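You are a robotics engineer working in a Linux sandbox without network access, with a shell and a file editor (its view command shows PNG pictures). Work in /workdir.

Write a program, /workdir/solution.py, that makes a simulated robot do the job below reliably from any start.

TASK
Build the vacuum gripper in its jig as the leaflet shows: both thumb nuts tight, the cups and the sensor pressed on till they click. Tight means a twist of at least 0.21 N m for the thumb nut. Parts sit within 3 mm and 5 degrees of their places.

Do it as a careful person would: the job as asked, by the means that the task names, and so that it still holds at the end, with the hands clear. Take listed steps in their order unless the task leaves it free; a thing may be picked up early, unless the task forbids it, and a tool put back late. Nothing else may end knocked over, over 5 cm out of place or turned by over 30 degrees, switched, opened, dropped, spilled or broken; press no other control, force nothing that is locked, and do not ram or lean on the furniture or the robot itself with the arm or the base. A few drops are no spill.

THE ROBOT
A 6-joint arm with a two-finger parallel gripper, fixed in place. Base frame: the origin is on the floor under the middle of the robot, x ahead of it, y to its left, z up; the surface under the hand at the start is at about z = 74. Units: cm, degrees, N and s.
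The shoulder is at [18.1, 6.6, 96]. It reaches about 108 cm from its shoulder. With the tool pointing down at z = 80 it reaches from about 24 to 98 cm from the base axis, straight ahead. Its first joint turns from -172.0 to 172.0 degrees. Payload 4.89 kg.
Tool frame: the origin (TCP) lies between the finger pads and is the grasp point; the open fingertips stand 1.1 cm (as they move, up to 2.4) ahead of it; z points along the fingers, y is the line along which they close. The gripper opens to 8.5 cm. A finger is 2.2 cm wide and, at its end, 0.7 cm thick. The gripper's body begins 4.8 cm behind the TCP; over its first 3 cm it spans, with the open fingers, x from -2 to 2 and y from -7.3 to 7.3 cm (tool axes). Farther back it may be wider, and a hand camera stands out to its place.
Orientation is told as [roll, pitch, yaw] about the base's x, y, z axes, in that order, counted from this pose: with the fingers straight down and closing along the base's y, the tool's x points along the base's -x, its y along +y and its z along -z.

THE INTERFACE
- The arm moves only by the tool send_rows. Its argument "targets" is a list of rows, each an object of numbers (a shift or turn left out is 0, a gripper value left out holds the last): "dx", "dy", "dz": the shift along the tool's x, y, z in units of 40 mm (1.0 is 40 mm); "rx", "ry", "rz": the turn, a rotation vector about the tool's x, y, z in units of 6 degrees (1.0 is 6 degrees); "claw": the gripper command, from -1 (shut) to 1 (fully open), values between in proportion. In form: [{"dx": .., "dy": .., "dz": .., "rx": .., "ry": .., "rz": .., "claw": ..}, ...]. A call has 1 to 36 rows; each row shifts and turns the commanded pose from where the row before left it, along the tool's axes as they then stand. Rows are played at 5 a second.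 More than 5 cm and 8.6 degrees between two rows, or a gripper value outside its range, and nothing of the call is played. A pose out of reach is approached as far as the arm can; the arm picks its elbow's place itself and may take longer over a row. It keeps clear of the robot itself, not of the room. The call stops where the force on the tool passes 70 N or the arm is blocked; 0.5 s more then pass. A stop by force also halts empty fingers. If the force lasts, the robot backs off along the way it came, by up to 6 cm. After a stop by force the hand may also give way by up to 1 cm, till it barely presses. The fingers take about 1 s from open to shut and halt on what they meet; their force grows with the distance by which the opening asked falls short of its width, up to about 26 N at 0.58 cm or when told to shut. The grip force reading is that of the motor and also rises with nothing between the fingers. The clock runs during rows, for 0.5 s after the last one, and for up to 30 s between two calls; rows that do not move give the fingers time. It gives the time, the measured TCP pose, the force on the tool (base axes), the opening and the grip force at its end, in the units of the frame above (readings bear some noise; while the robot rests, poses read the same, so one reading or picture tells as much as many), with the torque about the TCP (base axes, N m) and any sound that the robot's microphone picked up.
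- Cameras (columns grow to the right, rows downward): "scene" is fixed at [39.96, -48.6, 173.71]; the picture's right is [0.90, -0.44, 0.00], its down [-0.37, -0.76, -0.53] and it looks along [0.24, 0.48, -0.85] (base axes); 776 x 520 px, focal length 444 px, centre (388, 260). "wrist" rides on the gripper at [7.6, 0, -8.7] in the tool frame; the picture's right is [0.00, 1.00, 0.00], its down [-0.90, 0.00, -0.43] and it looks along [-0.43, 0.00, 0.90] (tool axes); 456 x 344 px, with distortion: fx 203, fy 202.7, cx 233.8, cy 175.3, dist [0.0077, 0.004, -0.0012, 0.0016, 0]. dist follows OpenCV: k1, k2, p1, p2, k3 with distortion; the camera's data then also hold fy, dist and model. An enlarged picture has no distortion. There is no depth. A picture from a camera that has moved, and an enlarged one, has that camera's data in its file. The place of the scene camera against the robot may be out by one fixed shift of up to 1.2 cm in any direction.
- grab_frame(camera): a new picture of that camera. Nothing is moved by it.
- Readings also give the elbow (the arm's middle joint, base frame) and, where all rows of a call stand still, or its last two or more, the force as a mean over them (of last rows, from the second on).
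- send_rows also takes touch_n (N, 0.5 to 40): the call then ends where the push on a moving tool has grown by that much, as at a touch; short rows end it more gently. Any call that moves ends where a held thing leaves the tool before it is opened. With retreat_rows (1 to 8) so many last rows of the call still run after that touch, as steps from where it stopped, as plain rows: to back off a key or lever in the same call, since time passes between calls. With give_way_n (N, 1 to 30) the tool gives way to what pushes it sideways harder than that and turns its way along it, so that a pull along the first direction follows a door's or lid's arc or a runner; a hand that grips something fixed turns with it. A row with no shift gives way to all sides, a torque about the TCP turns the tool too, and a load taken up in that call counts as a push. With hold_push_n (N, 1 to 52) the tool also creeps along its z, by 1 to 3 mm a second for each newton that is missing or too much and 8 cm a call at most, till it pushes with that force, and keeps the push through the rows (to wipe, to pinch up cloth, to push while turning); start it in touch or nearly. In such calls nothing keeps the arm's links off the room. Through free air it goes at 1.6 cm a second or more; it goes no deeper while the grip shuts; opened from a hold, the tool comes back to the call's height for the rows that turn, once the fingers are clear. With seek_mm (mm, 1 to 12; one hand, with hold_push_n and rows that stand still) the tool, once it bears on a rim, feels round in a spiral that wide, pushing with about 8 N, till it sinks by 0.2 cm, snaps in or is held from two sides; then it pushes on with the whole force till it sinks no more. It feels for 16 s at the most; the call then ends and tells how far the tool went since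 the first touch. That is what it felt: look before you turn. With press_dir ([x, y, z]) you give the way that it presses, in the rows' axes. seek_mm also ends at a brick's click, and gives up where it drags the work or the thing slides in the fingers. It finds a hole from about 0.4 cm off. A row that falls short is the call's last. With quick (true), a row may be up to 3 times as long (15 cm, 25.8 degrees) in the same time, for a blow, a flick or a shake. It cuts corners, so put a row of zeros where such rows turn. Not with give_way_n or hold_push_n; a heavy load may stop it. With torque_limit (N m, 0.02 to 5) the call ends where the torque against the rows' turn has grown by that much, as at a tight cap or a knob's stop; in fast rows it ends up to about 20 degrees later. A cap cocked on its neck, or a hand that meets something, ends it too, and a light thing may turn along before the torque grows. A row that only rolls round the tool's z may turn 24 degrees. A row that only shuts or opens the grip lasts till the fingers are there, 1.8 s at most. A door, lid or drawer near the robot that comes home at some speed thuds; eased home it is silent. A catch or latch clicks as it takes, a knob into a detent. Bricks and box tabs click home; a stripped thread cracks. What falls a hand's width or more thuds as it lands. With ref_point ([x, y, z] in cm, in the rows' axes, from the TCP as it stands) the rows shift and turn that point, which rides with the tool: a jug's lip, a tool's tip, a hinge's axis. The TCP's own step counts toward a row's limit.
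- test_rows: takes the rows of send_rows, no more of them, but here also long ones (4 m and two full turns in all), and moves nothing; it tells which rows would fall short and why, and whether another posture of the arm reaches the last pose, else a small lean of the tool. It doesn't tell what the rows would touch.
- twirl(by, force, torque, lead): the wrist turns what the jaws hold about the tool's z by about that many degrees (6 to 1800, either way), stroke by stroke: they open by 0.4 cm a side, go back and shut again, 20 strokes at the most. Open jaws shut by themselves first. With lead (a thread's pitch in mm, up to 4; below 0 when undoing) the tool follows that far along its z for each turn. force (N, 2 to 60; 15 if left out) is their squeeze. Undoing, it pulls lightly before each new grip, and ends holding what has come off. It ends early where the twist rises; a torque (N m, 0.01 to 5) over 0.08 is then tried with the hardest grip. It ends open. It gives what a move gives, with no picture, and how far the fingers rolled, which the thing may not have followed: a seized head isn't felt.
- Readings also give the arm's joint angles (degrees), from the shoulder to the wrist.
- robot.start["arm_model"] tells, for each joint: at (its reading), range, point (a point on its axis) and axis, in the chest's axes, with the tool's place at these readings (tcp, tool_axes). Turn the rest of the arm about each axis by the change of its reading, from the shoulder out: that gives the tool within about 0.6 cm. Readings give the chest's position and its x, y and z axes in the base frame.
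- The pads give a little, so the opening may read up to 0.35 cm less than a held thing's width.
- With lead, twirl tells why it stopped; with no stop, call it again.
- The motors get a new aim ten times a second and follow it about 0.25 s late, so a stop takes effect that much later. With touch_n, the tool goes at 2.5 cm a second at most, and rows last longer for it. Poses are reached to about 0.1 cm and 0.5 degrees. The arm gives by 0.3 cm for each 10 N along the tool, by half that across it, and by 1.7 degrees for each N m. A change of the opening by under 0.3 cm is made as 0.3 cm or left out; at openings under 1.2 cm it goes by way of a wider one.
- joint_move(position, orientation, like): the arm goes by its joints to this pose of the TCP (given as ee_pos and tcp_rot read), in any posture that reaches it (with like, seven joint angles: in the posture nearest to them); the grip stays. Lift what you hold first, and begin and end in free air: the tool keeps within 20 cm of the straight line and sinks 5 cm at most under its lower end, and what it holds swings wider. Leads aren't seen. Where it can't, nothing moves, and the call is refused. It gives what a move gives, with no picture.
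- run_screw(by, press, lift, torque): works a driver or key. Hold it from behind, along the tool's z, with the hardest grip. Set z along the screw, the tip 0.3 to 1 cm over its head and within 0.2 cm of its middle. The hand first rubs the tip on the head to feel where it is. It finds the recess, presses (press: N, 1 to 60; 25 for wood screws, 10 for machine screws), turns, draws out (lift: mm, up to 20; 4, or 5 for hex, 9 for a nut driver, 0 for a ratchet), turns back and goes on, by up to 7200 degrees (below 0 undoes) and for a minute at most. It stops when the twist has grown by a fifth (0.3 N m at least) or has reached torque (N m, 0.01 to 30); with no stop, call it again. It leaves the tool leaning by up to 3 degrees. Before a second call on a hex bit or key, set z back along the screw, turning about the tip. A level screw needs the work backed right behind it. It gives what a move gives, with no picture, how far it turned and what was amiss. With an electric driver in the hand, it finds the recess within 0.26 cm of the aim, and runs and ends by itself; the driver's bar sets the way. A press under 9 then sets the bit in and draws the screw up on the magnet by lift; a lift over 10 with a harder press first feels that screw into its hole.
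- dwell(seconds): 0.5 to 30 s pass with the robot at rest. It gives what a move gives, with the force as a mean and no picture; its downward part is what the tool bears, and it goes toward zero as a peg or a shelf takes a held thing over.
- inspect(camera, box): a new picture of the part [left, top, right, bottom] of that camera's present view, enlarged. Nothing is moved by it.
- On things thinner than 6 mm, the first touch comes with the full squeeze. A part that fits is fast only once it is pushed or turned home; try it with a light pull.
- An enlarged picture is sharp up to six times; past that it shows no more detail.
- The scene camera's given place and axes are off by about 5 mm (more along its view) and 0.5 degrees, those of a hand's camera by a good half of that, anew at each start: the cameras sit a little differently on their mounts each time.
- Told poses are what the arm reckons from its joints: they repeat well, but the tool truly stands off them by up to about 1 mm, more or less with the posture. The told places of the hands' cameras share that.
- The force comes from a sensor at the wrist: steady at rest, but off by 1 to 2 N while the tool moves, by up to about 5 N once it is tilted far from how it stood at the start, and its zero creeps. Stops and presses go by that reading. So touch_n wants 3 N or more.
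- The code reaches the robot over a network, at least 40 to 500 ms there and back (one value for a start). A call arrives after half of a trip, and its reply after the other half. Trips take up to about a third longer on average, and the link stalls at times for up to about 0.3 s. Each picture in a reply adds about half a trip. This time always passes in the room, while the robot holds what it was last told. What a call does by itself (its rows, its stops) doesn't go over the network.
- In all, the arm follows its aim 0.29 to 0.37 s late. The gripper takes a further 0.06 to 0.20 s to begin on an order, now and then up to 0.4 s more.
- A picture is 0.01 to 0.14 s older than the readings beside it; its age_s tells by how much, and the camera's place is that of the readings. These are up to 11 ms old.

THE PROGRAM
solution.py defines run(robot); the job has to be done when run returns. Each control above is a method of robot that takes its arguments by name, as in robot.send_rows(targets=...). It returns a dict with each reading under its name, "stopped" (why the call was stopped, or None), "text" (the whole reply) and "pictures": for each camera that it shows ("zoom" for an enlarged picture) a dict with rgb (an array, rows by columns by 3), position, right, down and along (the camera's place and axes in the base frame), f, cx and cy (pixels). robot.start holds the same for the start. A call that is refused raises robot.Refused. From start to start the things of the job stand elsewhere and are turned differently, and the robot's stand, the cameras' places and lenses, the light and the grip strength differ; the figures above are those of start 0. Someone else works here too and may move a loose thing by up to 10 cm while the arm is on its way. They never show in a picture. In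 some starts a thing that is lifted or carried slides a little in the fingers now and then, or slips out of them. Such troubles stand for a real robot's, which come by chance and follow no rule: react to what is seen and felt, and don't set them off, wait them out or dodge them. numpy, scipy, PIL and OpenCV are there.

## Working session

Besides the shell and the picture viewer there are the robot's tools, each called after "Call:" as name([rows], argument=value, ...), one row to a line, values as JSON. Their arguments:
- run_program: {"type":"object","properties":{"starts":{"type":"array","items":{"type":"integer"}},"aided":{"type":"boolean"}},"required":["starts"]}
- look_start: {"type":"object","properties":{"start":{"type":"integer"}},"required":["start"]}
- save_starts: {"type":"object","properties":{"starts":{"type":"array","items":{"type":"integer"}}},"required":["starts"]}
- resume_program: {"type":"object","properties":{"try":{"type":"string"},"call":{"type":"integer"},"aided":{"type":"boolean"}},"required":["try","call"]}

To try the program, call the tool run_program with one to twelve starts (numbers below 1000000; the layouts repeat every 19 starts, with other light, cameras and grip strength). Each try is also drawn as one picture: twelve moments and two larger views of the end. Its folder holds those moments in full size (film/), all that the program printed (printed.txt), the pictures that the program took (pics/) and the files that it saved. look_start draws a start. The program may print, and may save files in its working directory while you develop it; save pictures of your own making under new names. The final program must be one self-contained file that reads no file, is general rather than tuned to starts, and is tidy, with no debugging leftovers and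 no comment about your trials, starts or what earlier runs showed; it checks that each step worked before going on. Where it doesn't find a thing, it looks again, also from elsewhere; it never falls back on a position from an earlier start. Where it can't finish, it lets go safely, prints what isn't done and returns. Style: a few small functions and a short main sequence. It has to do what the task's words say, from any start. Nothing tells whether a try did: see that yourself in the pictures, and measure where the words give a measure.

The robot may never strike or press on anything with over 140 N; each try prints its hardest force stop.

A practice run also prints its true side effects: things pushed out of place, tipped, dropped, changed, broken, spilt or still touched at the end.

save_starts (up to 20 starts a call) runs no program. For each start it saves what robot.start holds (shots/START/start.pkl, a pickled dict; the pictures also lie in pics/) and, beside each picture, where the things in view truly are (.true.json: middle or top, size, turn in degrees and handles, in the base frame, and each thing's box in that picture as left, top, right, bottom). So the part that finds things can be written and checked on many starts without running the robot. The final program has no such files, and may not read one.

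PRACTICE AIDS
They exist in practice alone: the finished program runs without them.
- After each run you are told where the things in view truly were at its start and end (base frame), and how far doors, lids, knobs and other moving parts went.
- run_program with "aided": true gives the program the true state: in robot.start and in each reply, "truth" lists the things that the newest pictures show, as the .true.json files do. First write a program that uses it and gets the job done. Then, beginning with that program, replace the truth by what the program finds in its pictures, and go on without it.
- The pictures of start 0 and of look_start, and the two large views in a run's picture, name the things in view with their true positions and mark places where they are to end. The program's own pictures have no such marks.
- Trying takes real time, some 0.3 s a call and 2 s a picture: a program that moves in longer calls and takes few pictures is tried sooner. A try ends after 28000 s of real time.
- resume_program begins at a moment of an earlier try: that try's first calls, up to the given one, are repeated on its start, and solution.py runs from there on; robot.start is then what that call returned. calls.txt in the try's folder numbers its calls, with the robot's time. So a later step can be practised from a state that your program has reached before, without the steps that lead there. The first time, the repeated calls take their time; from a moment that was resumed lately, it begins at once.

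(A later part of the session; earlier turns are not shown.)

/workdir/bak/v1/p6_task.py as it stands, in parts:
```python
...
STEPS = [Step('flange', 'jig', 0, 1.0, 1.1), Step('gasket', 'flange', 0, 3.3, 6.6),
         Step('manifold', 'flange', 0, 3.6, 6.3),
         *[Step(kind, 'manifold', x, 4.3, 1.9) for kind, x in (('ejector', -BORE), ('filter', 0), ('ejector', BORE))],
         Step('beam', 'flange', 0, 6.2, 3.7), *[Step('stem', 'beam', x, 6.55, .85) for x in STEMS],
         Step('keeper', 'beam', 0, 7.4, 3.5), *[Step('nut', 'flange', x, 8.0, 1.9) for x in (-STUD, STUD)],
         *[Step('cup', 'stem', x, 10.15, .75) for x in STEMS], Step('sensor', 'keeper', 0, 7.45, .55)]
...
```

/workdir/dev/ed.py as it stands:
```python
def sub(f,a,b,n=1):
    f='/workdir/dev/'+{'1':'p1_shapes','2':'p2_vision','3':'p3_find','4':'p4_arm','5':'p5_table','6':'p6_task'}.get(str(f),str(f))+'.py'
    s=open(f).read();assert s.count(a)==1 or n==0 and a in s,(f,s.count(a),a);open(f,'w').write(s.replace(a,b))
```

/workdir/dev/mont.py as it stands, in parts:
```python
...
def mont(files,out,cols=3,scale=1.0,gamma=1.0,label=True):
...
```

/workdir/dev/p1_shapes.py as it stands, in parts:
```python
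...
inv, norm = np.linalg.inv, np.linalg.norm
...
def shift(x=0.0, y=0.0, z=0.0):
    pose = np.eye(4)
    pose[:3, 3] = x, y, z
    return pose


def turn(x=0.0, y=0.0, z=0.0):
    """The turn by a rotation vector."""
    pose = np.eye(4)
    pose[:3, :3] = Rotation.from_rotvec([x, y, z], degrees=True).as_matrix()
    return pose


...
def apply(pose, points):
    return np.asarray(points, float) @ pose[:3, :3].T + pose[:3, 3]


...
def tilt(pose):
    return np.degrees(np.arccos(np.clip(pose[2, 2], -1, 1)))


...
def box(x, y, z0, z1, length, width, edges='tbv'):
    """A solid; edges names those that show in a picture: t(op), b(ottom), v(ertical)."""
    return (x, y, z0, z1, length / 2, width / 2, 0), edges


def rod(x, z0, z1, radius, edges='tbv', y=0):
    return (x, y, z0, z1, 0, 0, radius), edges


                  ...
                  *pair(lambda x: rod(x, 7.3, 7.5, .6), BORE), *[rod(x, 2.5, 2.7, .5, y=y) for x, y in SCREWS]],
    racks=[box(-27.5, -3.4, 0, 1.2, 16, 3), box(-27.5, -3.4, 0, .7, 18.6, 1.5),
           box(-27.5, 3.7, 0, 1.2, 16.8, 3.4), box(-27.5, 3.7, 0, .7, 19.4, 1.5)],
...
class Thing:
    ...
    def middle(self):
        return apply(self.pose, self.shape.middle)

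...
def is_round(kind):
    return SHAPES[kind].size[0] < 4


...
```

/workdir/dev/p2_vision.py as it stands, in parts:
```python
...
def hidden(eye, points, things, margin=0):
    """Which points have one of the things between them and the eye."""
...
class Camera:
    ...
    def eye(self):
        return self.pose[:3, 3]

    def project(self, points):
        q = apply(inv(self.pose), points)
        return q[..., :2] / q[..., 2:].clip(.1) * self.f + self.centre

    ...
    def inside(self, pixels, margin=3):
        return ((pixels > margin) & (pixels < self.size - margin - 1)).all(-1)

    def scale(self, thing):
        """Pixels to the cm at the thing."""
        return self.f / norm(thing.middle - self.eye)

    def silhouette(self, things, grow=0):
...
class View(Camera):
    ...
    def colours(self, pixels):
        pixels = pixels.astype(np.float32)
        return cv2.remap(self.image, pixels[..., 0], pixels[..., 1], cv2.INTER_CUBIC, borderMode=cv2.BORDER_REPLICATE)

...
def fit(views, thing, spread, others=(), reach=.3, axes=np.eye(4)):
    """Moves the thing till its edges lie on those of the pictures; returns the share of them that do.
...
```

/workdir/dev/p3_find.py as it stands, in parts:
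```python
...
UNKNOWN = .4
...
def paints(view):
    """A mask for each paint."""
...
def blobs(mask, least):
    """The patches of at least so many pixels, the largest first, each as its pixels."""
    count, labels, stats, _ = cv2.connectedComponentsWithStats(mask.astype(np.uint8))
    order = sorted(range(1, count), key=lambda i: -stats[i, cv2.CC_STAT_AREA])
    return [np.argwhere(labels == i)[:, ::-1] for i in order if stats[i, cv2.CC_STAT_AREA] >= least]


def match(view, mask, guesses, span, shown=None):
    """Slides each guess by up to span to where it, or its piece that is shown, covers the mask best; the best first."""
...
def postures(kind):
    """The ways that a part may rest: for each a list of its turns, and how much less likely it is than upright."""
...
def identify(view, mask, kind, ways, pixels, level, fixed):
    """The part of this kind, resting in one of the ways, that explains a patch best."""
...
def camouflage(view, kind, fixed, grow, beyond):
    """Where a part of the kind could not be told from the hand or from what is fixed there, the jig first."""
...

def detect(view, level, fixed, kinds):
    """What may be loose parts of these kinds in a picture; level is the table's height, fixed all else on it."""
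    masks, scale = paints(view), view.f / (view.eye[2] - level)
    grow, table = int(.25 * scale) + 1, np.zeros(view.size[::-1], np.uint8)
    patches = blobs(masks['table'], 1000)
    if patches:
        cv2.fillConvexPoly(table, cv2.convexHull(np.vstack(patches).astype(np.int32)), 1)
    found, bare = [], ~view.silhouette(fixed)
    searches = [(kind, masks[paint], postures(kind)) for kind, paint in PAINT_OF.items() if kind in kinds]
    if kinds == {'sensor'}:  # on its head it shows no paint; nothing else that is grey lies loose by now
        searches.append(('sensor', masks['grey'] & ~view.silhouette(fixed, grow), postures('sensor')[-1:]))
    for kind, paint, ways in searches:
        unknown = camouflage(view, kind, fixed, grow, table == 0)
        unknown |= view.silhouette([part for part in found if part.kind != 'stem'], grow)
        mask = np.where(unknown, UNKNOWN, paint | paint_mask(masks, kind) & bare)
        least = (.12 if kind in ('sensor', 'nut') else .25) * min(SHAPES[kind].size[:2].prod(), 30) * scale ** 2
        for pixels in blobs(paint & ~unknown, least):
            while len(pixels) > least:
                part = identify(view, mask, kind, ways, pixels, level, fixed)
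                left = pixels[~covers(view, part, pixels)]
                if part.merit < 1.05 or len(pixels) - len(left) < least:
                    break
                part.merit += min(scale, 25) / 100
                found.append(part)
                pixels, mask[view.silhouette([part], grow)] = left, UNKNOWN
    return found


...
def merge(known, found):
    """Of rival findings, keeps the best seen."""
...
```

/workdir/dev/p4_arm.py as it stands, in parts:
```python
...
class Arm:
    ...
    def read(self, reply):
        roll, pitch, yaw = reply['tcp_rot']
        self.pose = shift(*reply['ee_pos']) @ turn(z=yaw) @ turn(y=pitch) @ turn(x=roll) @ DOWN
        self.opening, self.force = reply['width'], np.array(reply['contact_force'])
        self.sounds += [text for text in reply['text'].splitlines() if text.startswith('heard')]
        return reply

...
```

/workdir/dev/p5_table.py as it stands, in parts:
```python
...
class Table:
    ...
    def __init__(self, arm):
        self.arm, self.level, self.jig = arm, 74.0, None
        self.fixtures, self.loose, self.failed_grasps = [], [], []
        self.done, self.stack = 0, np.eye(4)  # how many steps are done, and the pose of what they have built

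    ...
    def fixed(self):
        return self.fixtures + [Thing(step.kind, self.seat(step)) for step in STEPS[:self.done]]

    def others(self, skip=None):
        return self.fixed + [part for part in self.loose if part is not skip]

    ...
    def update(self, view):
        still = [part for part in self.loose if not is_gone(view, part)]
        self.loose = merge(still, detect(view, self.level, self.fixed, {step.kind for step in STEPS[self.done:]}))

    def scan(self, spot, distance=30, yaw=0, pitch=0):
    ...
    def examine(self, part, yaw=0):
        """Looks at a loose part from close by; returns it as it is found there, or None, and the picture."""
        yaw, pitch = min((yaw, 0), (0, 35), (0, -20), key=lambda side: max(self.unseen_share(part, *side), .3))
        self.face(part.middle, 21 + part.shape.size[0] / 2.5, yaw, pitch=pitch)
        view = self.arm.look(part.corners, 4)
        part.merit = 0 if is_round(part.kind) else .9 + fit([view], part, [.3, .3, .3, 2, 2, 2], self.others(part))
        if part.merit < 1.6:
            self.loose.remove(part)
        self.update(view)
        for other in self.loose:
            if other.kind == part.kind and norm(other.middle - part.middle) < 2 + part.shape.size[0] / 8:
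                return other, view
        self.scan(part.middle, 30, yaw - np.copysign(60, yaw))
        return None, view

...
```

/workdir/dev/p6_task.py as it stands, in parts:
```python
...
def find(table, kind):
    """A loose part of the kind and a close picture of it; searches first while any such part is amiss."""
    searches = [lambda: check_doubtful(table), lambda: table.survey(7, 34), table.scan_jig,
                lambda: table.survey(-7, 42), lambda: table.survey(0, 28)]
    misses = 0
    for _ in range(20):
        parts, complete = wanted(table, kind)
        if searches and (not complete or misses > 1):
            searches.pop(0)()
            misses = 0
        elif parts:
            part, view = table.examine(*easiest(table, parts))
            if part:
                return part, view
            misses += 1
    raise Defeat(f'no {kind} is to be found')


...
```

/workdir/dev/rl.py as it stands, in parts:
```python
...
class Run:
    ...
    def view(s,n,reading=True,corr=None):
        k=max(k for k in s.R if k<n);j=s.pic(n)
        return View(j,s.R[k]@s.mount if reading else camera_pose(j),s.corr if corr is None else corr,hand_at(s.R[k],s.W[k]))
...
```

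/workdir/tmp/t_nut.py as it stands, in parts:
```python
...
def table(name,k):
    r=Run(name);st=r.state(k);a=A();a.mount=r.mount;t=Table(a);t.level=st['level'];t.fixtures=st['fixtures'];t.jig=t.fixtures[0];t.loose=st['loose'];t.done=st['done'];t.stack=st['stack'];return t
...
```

View /workdir/tmp/v.png

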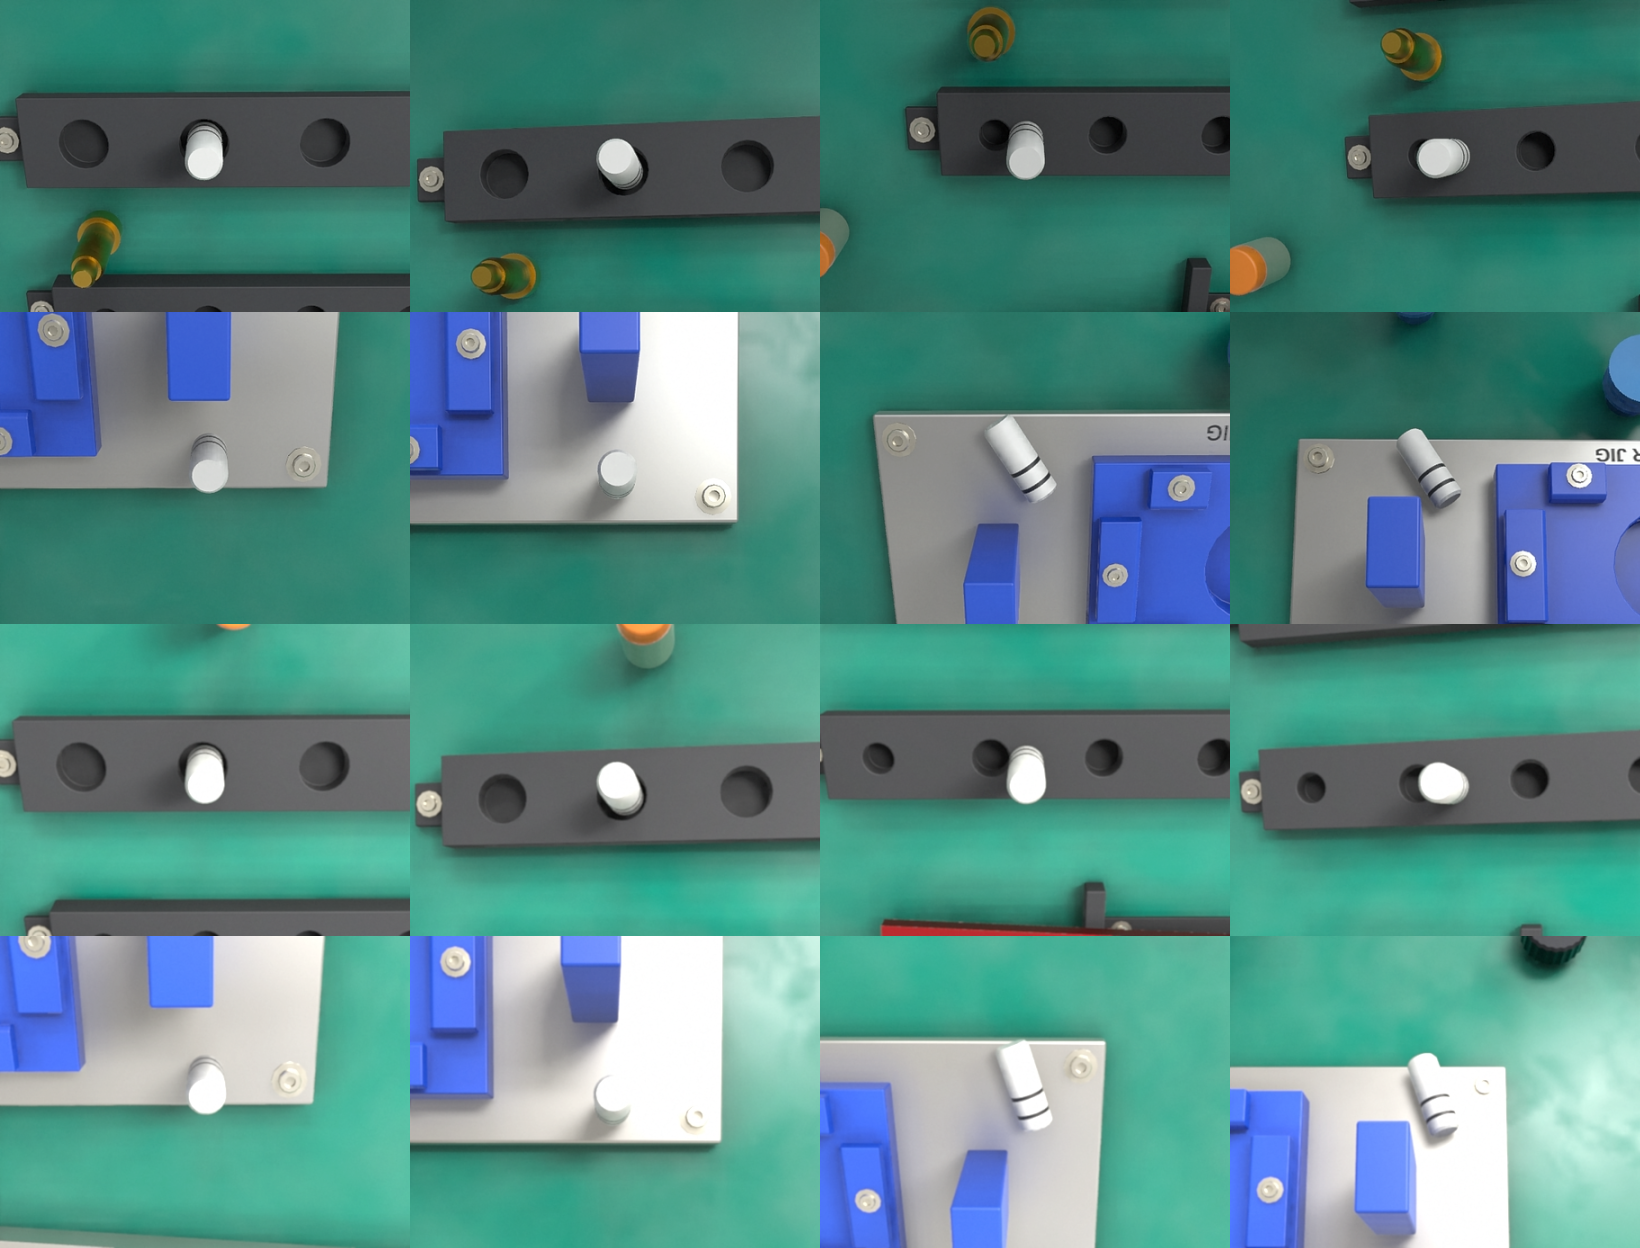

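```bash
cd /workdir; cat > tmp/t_40b.py <<'E'
exec(open('dev/rl.py').read())
sys.path.insert(0,'dev');from mont import mont
def scenes(r):
    out=[];cur=None
    for i,l in enumerate(r.lines):
        if l.startswith('PLACED'):
            m=re.search(r'filter\((\S+) (\S+) (\S+)\|(\S+) (\S+) (\S+)\)',l);v=list(map(float,m.groups()))
            cur=dict(part=Thing('filter',shift(*v[:3])@turn(z=v[5])@turn(y=v[4])@turn(x=v[3])),ds=[],close=[]);out.append(cur);key='ds'
        elif l.startswith('RESULT FAILED'): key='close'
        elif cur and l.strip().startswith('update'):
            if key=='ds' or len(cur['close'])<4: cur[key].append(int(re.search(r'd(\d\d\d)',l)[1]))
    return out
def busy(view,fixed,scale):
    light=np.log(view.image[...,1].clip(0)+3)
    edges=cv2.morphologyEx(light,cv2.MORPH_GRADIENT,np.ones((3,3)))>.05
    plate=cv2.erode(view.silhouette(fixed[:1]).astype(np.uint8),np.ones((int(.5*scale)|1,)*2))>0
    edges&=plate&~view.silhouette([Thing('nest',fixed[0].pose)]+fixed[1:],int(.15*scale)+1)
    return cv2.morphologyEx(edges.astype(np.uint8),cv2.MORPH_CLOSE,cv2.getStructuringElement(cv2.MORPH_ELLIPSE,(int(1.1*scale)|1,)*2))>0
if __name__=='__main__':
  ims=[]
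  for run in ('040_start3','040_start1015','040_start1013','040_start5'):
    r=Run(run);fixed=r.st['fixtures']
    for s in scenes(r)[2:]:
        seen=[]
        for d in s['ds']:
            v=r.view(r.D[d])
            if v.inside(v.project(s['part'].middle),25) and not hidden(v.eye,s['part'].middle[None],[v.hand,*fixed])[0]: seen.append((v.scale(s['part']),d,v))
        seen.sort(key=lambda x:-x[0]);print(run,[(round(a,1),d) for a,d,_ in seen])
        for sc,d,v in seen[:3]:
            im=v.image[:,:,::-1].clip(0,255).astype(np.uint8).copy();b=busy(v,fixed,sc)
            x,y=v.project(s['part'].middle).astype(int);im2=im.copy();im2[b]=im2[b]*.5+[0,0,127]
            for i in (im,im2): ims.append(cv2.copyMakeBorder(i,60,60,60,60,0)[y:y+120,x:x+120])
  mont(ims,'tmp/v.png',6,1.6,1)
E
python3 tmp/t_40b.py
```

```text
040_start3 [(np.float64(11.2), 189), (np.float64(8.4), 190)]
040_start3 [(np.float64(11.8), 258), (np.float64(10.6), 256), (np.float64(8.9), 257)]
040_start1015 [(np.float64(31.5), 284), (np.float64(11.7), 281), (np.float64(10.0), 285), (np.float64(8.5), 282)]
040_start1015 [(np.float64(12.0), 371), (np.float64(10.6), 367)]
040_start1013 [(np.float64(10.7), 196), (np.float64(10.0), 198)]
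040_start1013 [(np.float64(12.0), 262), (np.float64(11.0), 260), (np.float64(9.4), 261)]
040_start5 [(np.float64(11.1), 228), (np.float64(8.6), 229)]
040_start5 [(np.float64(11.2), 297), (np.float64(8.4), 302)]
```

View /workdir/tmp/v.png

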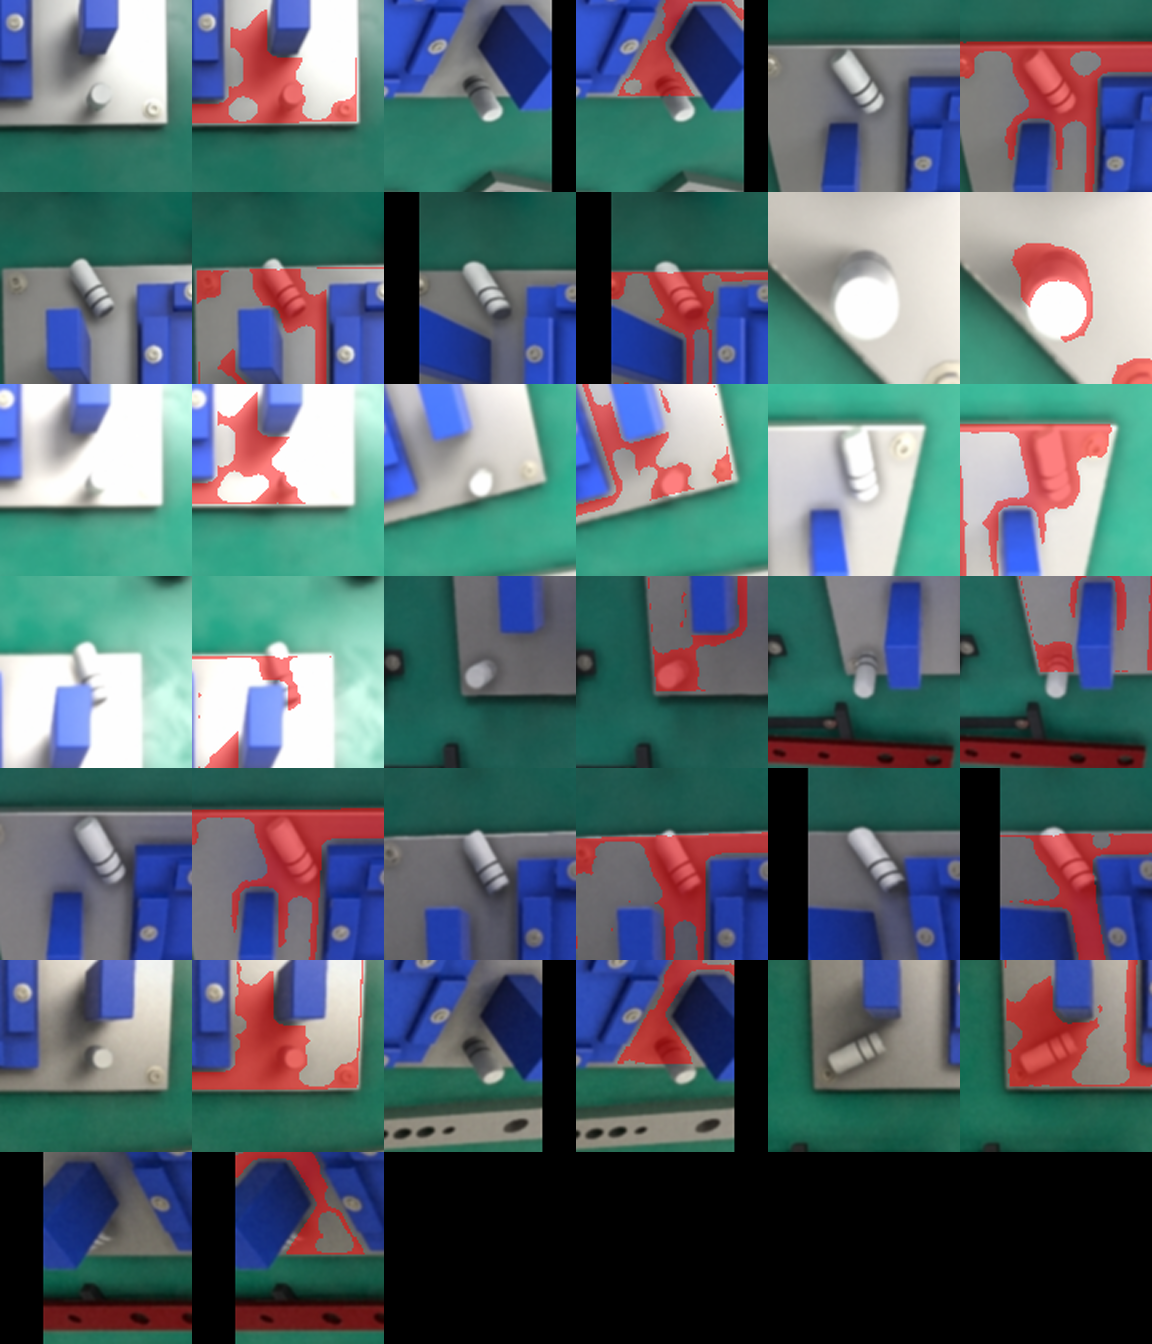

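```bash
cd /workdir; cat > tmp/t_40c.py <<'E'
exec(open('tmp/t_40b.py').read().split("def busy")[0])
r=Run('040_start3');fixed=r.st['fixtures']
s=scenes(r)[2]
print(s['ds'],s['close'],ps(s['part'].pose))
for d in s['ds']:
    v=r.view(r.D[d]);print(d,r.D[d],v.project(s['part'].middle).round(),round(v.scale(s['part']),1),hidden(v.eye,s['part'].middle[None],[v.hand])[0],hidden(v.eye,s['part'].middle[None],fixed)[0])
E
python3 tmp/t_40c.py; sed -n 372,492p runs/040_start3/log.txt | grep -v '^ *\. ' | cut -c1-150 | head -70
```

```text
[164, 167, 168, 169, 170, 171, 172, 173, 174, 175, 176, 179, 180, 183, 184, 185, 188, 189, 190, 193, 194, 195, 198, 201, 202, 203, 204, 207, 208, 209, 210, 211, 212, 213, 216, 219] [220, 221, 222, 223] (76.06 2.36 74.77|0.3 0.0 0.0)
164 264 [830.  86.] 5.5 False False
167 264 [830.  86.] 5.5 False False
168 264 [830.  86.] 5.5 False False
169 264 [830.  86.] 5.5 False False
170 264 [830.  86.] 5.5 False False
171 264 [830.  86.] 5.5 False False
172 264 [830.  86.] 5.5 False False
173 264 [830.  86.] 5.5 False False
174 280 [873.   7.] 6.3 False False
175 280 [873.   7.] 6.3 False False
176 280 [873.   7.] 6.3 False False
179 280 [873.   7.] 6.3 False False
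180 280 [873.   7.] 6.3 False False
183 280 [873.   7.] 6.3 False False
184 280 [873.   7.] 6.3 False False
185 280 [873.   7.] 6.3 False False
188 282 [440. 213.] 9.3 False False
189 284 [256. 210.] 11.2 False False
190 286 [411. 203.] 8.4 False False
193 288 [252. 204.] 10.0 False True
194 304 [814. 136.] 4.8 False False
195 304 [814. 136.] 4.8 False False
198 304 [814. 136.] 4.8 False False
201 304 [814. 136.] 4.8 False False
202 304 [814. 136.] 4.8 False False
203 304 [814. 136.] 4.8 False False
204 304 [814. 136.] 4.8 False False
207 304 [814. 136.] 4.8 False False
208 320 [1197.   39.] 5.9 False False
209 320 [1197.   39.] 5.9 False False
210 320 [1197.   39.] 5.9 False False
211 320 [1197.   39.] 5.9 False False
212 320 [1197.   39.] 5.9 False False
213 320 [1197.   39.] 5.9 False False
216 320 [1197.   39.] 5.9 False False
219 320 [1197.   39.] 5.9 False False
> size_up  filter(59.00 -39.93 73.98|0.0 0.0 -0.0) m1.97  t526 r735
 < plan_grasp G(59.00 -39.93 78.45|-0.0 -0.0 0.0) o2.5 True s1.20
 fit measure filter 0.89 d [0.04 0.01 0.  ] [ 0. -0. -0.] (59.04 -39.92 73.98|0.0 -0.0 -0.0) d162
 < is_upside_down False
 < plan_grasp G(59.04 -39.92 78.45|-0.0 -0.0 0.0) o2.5 True s1.20
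< size_up G(59.04 -39.92 78.45|-0.0 -0.0 0.0) o2.5 True s1.20
> take  filter(59.04 -39.92 73.98|0.0 -0.0 -0.0) m1.97 G(59.04 -39.92 78.45|-0.0 -0.0 0.0) o2.5 True s1.20 t528 r737
 fit sight_load filter 0.89 d [-0. -0. -0.] [-0.1 -0.  -0. ] (59.05 -39.96 73.98|0.3 -0.0 -0.0) d163
PLACED filter 10.192618140070783 -4.052197868549329 0.84 0 filter(76.06 2.36 74.77|0.3 -0.0 -0.0) m0.00
> survey  t545 r754
 update d164 +  - 
 fit fit_propped flange 0.37 d [-0.02 -0.06  0.  ] [-3.8 31.8  0.5] (41.90 -5.69 74.66|32.0 1.4 94.9) d165
 fit fit_propped flange 0.37 d [-0.01  0.06 -0.1 ] [ 0.2  0.2 -0.1] (41.88 -5.61 74.56|32.1 1.2 94.8) d166
 update d167 +  - 
 update d168 +  - 
 update d169 +  - 
 update d170 +  - 
 update d171 +  - 
 update d172 +  - 
 update d173 +  - 
< survey        
> survey  7 34 t572 r799
 update d174 +  - 
 update d175 +  - 
 update d176 +  - 
 fit fit_propped flange 0.94 d [-0.28 -0.07 -0.14] [-0.6 -1.   0.3] (77.90 42.94 73.84|-0.9 -0.7 18.9) d177
 fit fit_propped flange 0.94 d [-0.14 -0.01  0.23] [ 0.3 -0.3 -0.4] (77.79 42.96 74.07|-0.7 -1.1 18.5) d178
 update d179 +  - 
 update d180 +  - 
 fit fit_propped flange 0.36 d [-0.02 -0.01 -0.21] [-1.2 -2.2  0.6] (102.22 0.98 73.77|-1.2 -2.2 0.8) d181
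 fit fit_propped flange 0.37 d [ 0.03 -0.09  0.  ] [1.8 0.5 0. ] (102.20 1.03 73.77|0.6 -1.7 0.7) d182
 update d183 +  - 
 update d184 +  - 
 update d185 +  - 
< survey        
> scan_jig  t607 r838
 fit fit_propped keeper 0.98 d [ 0.14 -0.85 -0.03] [ 1.1 -5.3  0.1] (83.79 -28.05 74.95|-5.4 -0.3 99.0) d186
 fit fit_propped keeper 0.98 d [-0.  0.  0.] [ 0.1 -0.2  0. ] (83.79 -28.05 74.96|-5.7 -0.3 99.0) d187
 update d188 +  - 
 update d189 +  - 
 update d190 +  - 
 fit fit_propped keeper 0.96 d [ 0.09 -0.48 -0.01] [ 0.1 -0.3  0. ] (83.86 -28.11 74.97|-0.3 -0.1 99.0) d191
 fit fit_propped keeper 0.96 d [ 0.09 -0.11 -0.07] [-0.3 -0.3 -0.4] (83.95 -28.22 74.90|-0.5 0.3 98.6) d192
 update d193 + nut(62.46 0.54 73.98|-0.0 -0.0 -0.0) m1.97 - 
> survey  -7 42 t638 r865
 update d194 +  - 
 update d195 + cup(44.68 -33.69 73.98|-0.0 0.0 -0.0) m2.02 - 
 fit fit_propped flange 0.29 d [ 0.01 -0.   -0.14] [-0.8 -0.4  0.3] (39.49 11.10 73.84|-0.5 0.7 78.7) d196
 fit fit_propped flange 0.29 d [ 0.02  0.   -0.09] [-0.2  0.1  0.2] (39.50 11.08 73.75|-0.4 0.9 79.0) d197
 update d198 +  - 
 fit fit_propped manifold 0.92 d [0.11 0.35 0.08] [-2.8 -0.4 -0.2] (44.78 11.31 74.06|-1.3 2.5 70.5) d199
 fit fit_propped manifold 0.99 d [ 0.03  0.03 -0.21] [2.5 0.  0.2] (44.82 11.40 73.85|-0.5 0.1 70.7) d200
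 update d201 + manifold(44.82 11.40 73.85|-0.5 0.1 70.7) m1.89 - 
 update d202 +  - 
 update d203 +  - 
 update d204 +  - 
 fit fit_propped keeper 0.92 d [ 0.48  0.53 -1.12] [8.5 7.6 5.5] (83.97 -27.66 74.61|-27.2 -9.9 104.0) d205
 fit fit_propped keeper 0.94 d [ 0.08  0.11 -0.21] [-0.   1.9  0.6] (84.04 -27.55 74.40|-25.3 -10.3 104.2) d206
 update d207 +  - 
< survey        
> survey  0 28 t664 r917
 update d208 +  - 
 update d209 +  - 
 update d210 +  - 
 update d211 +  - 
 update d212 +  - 
 update d213 +  - 
 fit fit_propped keeper 0.63 d [ 0.   -0.05  0.26] [ 1.  -0.2  0. ] (83.54 -26.91 75.24|-0.3 -0.9 99.0) d214
 fit fit_propped keeper 0.63 d [-0.    0.01 -0.  ] [-0. -0.  0.] (83.54 -26.91 75.24|-0.3 -0.9 99.0) d215
 update d216 +  - 
```

```bash
cd /workdir; cat > tmp/t_40d.py <<'E'
exec(open('dev/rl.py').read())
import time
def scenes(r):
    out=[];cur=None;last=0
    for i,l in enumerate(r.lines):
        m=re.match(r'\s*\. (\d+) ',l)
        if m: last=int(m[1])
        if l.startswith('PLACED'):
            m=re.search(r'filter\((\S+) (\S+) (\S+)\|(\S+) (\S+) (\S+)\)',l);v=list(map(float,m.groups()))
            cur=dict(part=Thing('filter',shift(*v[:3])@turn(z=v[5])@turn(y=v[4])@turn(x=v[3])),a=last);out.append(cur)
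        elif l.startswith('RESULT FAILED'): cur['b']=last
    for s in out:
        s['wide']=[n for n in r.P if s['a']<n<=s['b']+1];s['close']=[n for n in r.P if n>s['b']+1][:4]
    return out
def lighter(view,fixed,grow,ratio=1.12):
    green=view.image[...,1];over=view.silhouette([Thing('nest',fixed[0].pose),*fixed[3:],view.hand],grow)
    tops=[view.silhouette([thing])&~over for thing in fixed[:3]]
    return np.any(tops,axis=0),np.any([top&(green>ratio*np.median(green[top])) for top in tops],axis=0)
def detect2(view,level,fixed):
    masks,scale=paints(view),view.f/(view.eye[2]-level);grow=int(.25*scale)+1
    tops,light=lighter(view,fixed,grow)
    light=cv2.morphologyEx((light&masks['grey']).astype(np.uint8),cv2.MORPH_CLOSE,np.ones((2*grow+1,)*2))>0
    unknown=camouflage(view,'filter',fixed,grow,np.zeros_like(tops))&~tops
    mask=np.where(unknown,UNKNOWN,np.where(tops,light,masks['grey']))
    least=.25*1.44*scale**2;found=[]
    for pixels in blobs(light&~unknown,least):
        if len(pixels)>8*scale**2: continue
        found.append(identify(view,mask,'filter',postures('filter'),pixels,level,fixed))
    return [p for p in found if p.merit>.8]
if __name__=='__main__':
  for run in sys.argv[1:]:
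    r=Run(run);fixed=r.st['fixtures']
    for s in scenes(r):
        t0=time.time();T=[];F=[];C=[]
        for n in s['wide']+s['close']:
            v=r.view(n);f=detect2(v,r.level,fixed)
            good=[p for p in f if norm(p.middle-s['part'].middle)<1.6]
            vis=v.inside(v.project(s['part'].middle),10)
            if n in s['close']: C.append('%.2f/%d/%.1f'%(good[0].merit,tilt(good[0].pose),good[0].middle[2]-r.level) if good else '-')
            elif vis: T.append('%.2f/%d'%(good[0].merit,tilt(good[0].pose)) if good else '-')
            F+=['%.2f@%.0f,%.0f'%(p.merit,*apply(inv(fixed[0].pose),p.middle)[:2]) for p in f if p not in good and p.merit>1.05]
        print(run,'wide',' '.join(T),'\n    close',' '.join(C),'\n    false',len(F),' '.join(sorted(F)[::-1][:10]),'%.0fs'%(time.time()-t0),flush=True)
E
(python3 tmp/t_40d.py 040_start3 040_start5 > tmp/a.txt 2>&1 &  python3 tmp/t_40d.py 040_start1015 040_start1013 > tmp/b.txt 2>&1; wait); cat tmp/a.txt tmp/b.txt
```

```text
040_start3 wide 1.61/0 1.61/0 1.68/0 1.59/0 1.64/0 1.55/0 1.82/0 1.73/0 1.53/0 1.56/0 
    close 1.75/0/2.7 1.79/0/2.7 1.30/0/2.7 1.74/0/2.7 
    false 8 1.25@-37,3 1.16@-18,-4 1.15@-18,3 1.12@14,6 1.11@-12,-4 1.08@-20,-4 1.06@8,-4 1.06@8,-3 4s
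040_start3 wide 1.62/0 - - 1.80/0 1.63/0 1.66/0 1.60/0 1.57/0 1.68/0 1.81/0 1.68/0 
    close 1.73/0/2.8 1.83/0/2.8 1.67/0/2.8 1.88/0/2.8 
    false 12 1.43@-19,-3 1.33@-18,3 1.25@-37,3 1.25@-18,3 1.20@14,-4 1.16@14,6 1.14@8,-4 1.09@-37,-3 1.08@-18,3 1.07@8,-4 4s
040_start3 wide - - - - - - - - - - - - - - 1.29/0 - 1.05/0 
    close 0.96/0/2.4 - - 1.55/0/2.4 
    false 4 1.43@-19,-3 1.32@9,-5 1.27@-37,3 1.12@-18,-4 3s
040_start3 wide - 1.64/89 1.11/90 1.58/89 1.11/89 1.44/89 - 1.43/90 - 1.66/90 1.59/89 - - 
    close - - 1.41/89/1.5 - 
    false 6 1.37@-19,-3 1.30@-36,-3 1.23@-37,4 1.17@14,6 1.11@-18,-4 1.10@14,-4 4s
040_start5 wide 1.50/0 1.50/0 1.55/0 1.57/0 1.61/0 1.50/0 1.81/0 1.28/0 1.44/0 1.33/0 
    close 1.63/0/2.7 - 1.22/0/2.7 1.69/0/2.8 
    false 8 1.35@35,4 1.33@-19,-3 1.28@-37,3 1.25@-36,-4 1.21@-37,-4 1.16@-18,-4 1.07@-12,-4 1.05@8,-3 4s
040_start5 wide 1.62/0 - 1.68/0 1.77/0 1.60/0 1.61/0 1.58/0 1.35/0 1.54/0 1.65/0 1.74/0 - 
    close 1.68/0/2.8 1.84/0/2.8 1.63/0/2.8 1.83/0/2.8 
    false 8 1.25@35,4 1.25@-18,-4 1.22@-36,-4 1.21@8,-3 1.17@-13,-5 1.15@8,-3 1.14@14,6 1.12@-37,3 4s
040_start5 wide - - - - - - - - - - - 1.39/0 - - 
    close 1.38/0/2.4 - - - 
    false 6 1.37@35,4 1.32@-19,-4 1.22@-18,-4 1.18@-36,-4 1.14@-37,3 1.10@-12,5 3s
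040_start5 wide 0.95/90 - - - - - - - - - - 1.43/90 - - 
    close 1.32/90/1.5 - 0.93/89/1.5 - 
    false 8 1.52@-19,-3 1.37@35,4 1.19@8,-3 1.18@-37,3 1.17@-18,-4 1.16@-36,-4 1.11@14,6 1.10@-12,5 4s
040_start1015 wide 1.40/0 1.41/0 1.40/0 1.47/90 1.37/0 1.38/0 1.59/0 1.61/0 1.53/0 1.34/89 
    close 1.76/0/2.7 1.64/0/2.7 1.39/0/2.7 1.29/0/2.8 
    false 10 1.48@32,6 1.41@-18,3 1.36@-19,-3 1.33@-36,-3 1.23@8,-4 1.17@-37,3 1.11@-18,3 1.09@-18,-4 1.06@-12,5 1.05@8,-3 4s
040_start1015 wide 1.44/90 1.25/89 1.33/0 1.55/0 1.26/0 1.35/0 1.44/0 - 1.40/90 1.36/0 1.49/0 - 
    close 1.56/0/2.8 1.59/0/2.8 1.48/0/2.8 1.69/0/2.8 
    false 7 1.49@32,6 1.35@-18,3 1.29@-19,-3 1.28@-36,-4 1.16@-37,3 1.09@8,-3 1.07@-18,-4 4s
040_start1015 wide - - - - - - - - - 1.54/0 - - - 1.53/0 - - 
    close 1.24/0/2.5 - - 1.52/0/2.5 
    false 11 1.58@32,6 1.38@-18,3 1.33@10,-5 1.31@-36,-4 1.24@-19,-3 1.22@-37,4 1.18@-36,-3 1.12@14,6 1.10@8,-3 1.10@-12,5 3s
040_start1015 wide - - - - - - - 1.50/90 1.55/90 - - 
    close - - 1.42/90/1.5 0.95/89/1.5 
    false 9 1.46@32,6 1.29@-18,3 1.26@-19,-3 1.23@-36,-3 1.17@-37,3 1.16@-18,-4 1.15@8,-3 1.10@8,-4 1.08@-12,-4 4s
040_start1013 wide 1.53/0 1.51/0 1.61/0 1.59/0 1.49/0 1.47/0 1.82/0 1.74/0 1.49/0 1.50/90 
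    close 1.69/0/2.7 1.80/0/2.7 1.24/0/2.7 1.77/0/2.7 
    false 4 1.38@-18,3 1.15@-37,3 1.08@12,5 1.06@-19,-3 5s
040_start1013 wide 1.56/0 - 1.74/0 1.82/0 1.59/0 1.54/0 1.59/0 1.49/0 1.66/0 1.71/0 1.77/0 
    close 1.68/0/2.8 1.76/0/2.8 1.64/0/2.8 1.67/0/2.8 
    false 4 1.34@-18,3 1.31@-19,-3 1.20@-37,3 1.08@11,4 5s
040_start1013 wide - 1.40/0 - 1.75/0 - 1.15/0 1.73/0 1.59/0 0.94/90 - 1.39/0 - 1.15/0 1.52/0 1.68/0 
    close 1.32/0/2.4 1.65/0/2.4 1.23/0/2.4 1.46/0/2.4 
    false 4 1.38@-18,3 1.30@-12,-5 1.21@-37,4 1.10@12,5 5s
040_start1013 wide 1.31/89 1.63/89 1.47/89 - 1.53/90 - 1.58/89 1.35/90 1.65/90 0.84/0 - 1.32/90 
    close 1.38/89/1.5 - 1.34/89/1.5 1.36/90/1.5 
    false 4 1.31@-19,-3 1.24@-18,3 1.10@-37,3 1.06@11,5 5s
```

```bash
cd /workdir; cat > tmp/t_40e.py <<'E'
exec(open('tmp/t_40d.py').read().split("if __name__")[0])
r=Run('040_start3');fixed=r.st['fixtures'];J=fixed[0].pose
S=scenes(r)
# plan view of the jig and racks from wide pictures
out=[]
for n in S[0]['wide']:
    v=r.view(n)
    for c in ([-27.5,0,.9],[0,0,.9]):
        if v.inside(v.project(apply(J,c)),90) and v.scale(Thing('nut',J@shift(*c)))>10:
            gx,gy=np.meshgrid(np.arange(-16,16,.05)+c[0],np.arange(-7,7,.05))
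            px=v.project(apply(J,np.dstack([gx,gy,np.full_like(gx,.9)])))
            im=v.colours(px)[:,:,::-1].clip(0,255).astype(np.uint8).copy()
            F=[(-27.5+s*8.65,-3.4) for s in(-1,1)]+[(-27.5+s*9.05,3.7) for s in(-1,1)]+list(itertools.product((-13.4,13.4),(-4.45,4.45)))
            for x,y in F: cv2.circle(im,(int((x-c[0]+16)*20),int((y+7)*20)),12,(0,0,255),1)
            out.append(im)
sys.path.insert(0,'dev');from mont import mont
mont(out[:6],'tmp/v.png',2,1,.85)
E
python3 tmp/t_40e.py
```

```text
(no output)
```

View /workdir/tmp/v.png

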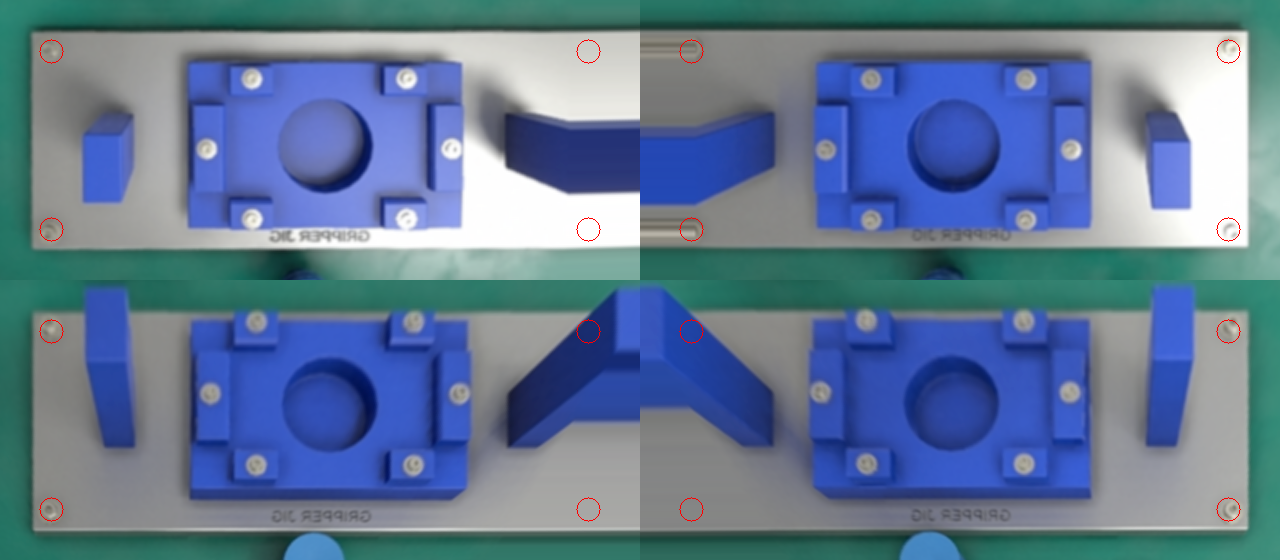

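```bash
cd /workdir; cat dev/ed.py; mkdir -p bak/v8; cp dev/p[1-6]_*.py bak/v8/; cat > tmp/e1.py <<'E'
exec(open('dev/ed.py').read())
sub(1,"""    racks=[box(""","""    screw_heads=[rod(middle + side * x, .7, 1.1, .45, y=y) for side in (-1, 1)
                 for middle, x, y in ((0, 13.45, -4.5), (0, 13.45, 4.5), (-27.5, 8.65, -3.4), (-27.5, 9.05, 3.7))],
    racks=[box(""")
sub(3,'''def detect(view, level, fixed, kinds):
    """What may be loose parts of these kinds in a picture; level is the table's height, fixed all else on it."""
''','''def highlights(view, grey, fixed, grow):
    """Where the jig's plate and the racks show, and the grey patches there that are clearly lighter than they are."""
    jig, racks, *rest = fixed
    over = view.silhouette([Thing('nest', jig.pose), Thing('screw_heads', jig.pose), *rest, view.hand], grow)
    plate, racks, light = view.silhouette([jig]) & ~over, view.silhouette([racks]) & ~over, view.image[..., 1]
    lighter = np.zeros(view.size[::-1], np.uint8)
    for surface in filter(np.any, (plate, racks)):
        lighter |= surface & grey & (light > 1.12 * np.median(light[surface]))
    return plate | racks, cv2.morphologyEx(lighter, cv2.MORPH_CLOSE, np.ones((2 * grow + 1,) * 2)) > 0


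def detect(view, level, fixed, kinds, faint=None):
    """What may be loose parts of these kinds in a picture; level is the table's height, fixed all else on it.

    faint names a white kind that is also to be sought on the fixtures."""
''')
sub(3,"""        unknown = camouflage(view, kind, fixed, grow, table == 0)
""","""        unknown = camouflage(view, kind, fixed, grow, table == 0)
        if kind == faint:
            surfaces, lighter = highlights(view, paint, fixed, grow)
            unknown, paint = unknown & ~surfaces, np.where(surfaces, lighter, paint)
""")
sub(5,"""        self.fixtures, self.loose, self.failed_grasps = [], [], []
""","""        self.fixtures, self.loose, self.failed_grasps, self.faint = [], [], [], None
""")
sub(5,"""        self.loose = merge(still, detect(view, self.level, self.fixed, {step.kind for step in STEPS[self.done:]}))
""","""        kinds = {step.kind for step in STEPS[self.done:]}
        self.loose = merge(still, detect(view, self.level, self.fixed, kinds, self.faint))
""")
sub(5,"""        part.merit = 0 if is_round(part.kind) else .9 + fit([view], part, [.3, .3, .3, 2, 2, 2], self.others(part))
""","""        by_edges = part.kind == self.faint or not is_round(part.kind)
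        part.merit = .9 + fit([view], part, [.3, .3, .3, 2, 2, 2], self.others(part)) if by_edges else 0
""")
sub(6,"""            searches.pop(0)()
""","""            table.faint = kind if kind == 'filter' and len(searches) < 4 else table.faint
            searches.pop(0)()
""")
E
python3 tmp/e1.py; grep -n "def find" -A20 dev/p6_task.py
```

```text
def sub(f,a,b,n=1):
    f='/workdir/dev/'+{'1':'p1_shapes','2':'p2_vision','3':'p3_find','4':'p4_arm','5':'p5_table','6':'p6_task'}.get(str(f),str(f))+'.py'
    s=open(f).read();assert s.count(a)==1 or n==0 and a in s,(f,s.count(a),a);open(f,'w').write(s.replace(a,b))
33:def find(table, kind):
34-    """A loose part of the kind and a close picture of it; searches first while any such part is amiss."""
35-    searches = [lambda: check_doubtful(table), lambda: table.survey(7, 34), table.scan_jig,
36-                lambda: table.survey(-7, 42), lambda: table.survey(0, 28)]
37-    misses = 0
38-    for _ in range(20):
39-        parts, complete = wanted(table, kind)
40-        if searches and (not complete or misses > 1):
41-            table.faint = kind if kind == 'filter' and len(searches) < 4 else table.faint
42-            searches.pop(0)()
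43-            misses = 0
44-        elif parts:
45-            part, view = table.examine(*easiest(table, parts))
46-            if part:
47-                return part, view
48-            misses += 1
49-    raise Defeat(f'no {kind} is to be found')
50-
51-
52-def make_room(table, part):
53-    """Moves aside a loose neighbour that keeps the fingers from a part, or else rakes the part out."""
```

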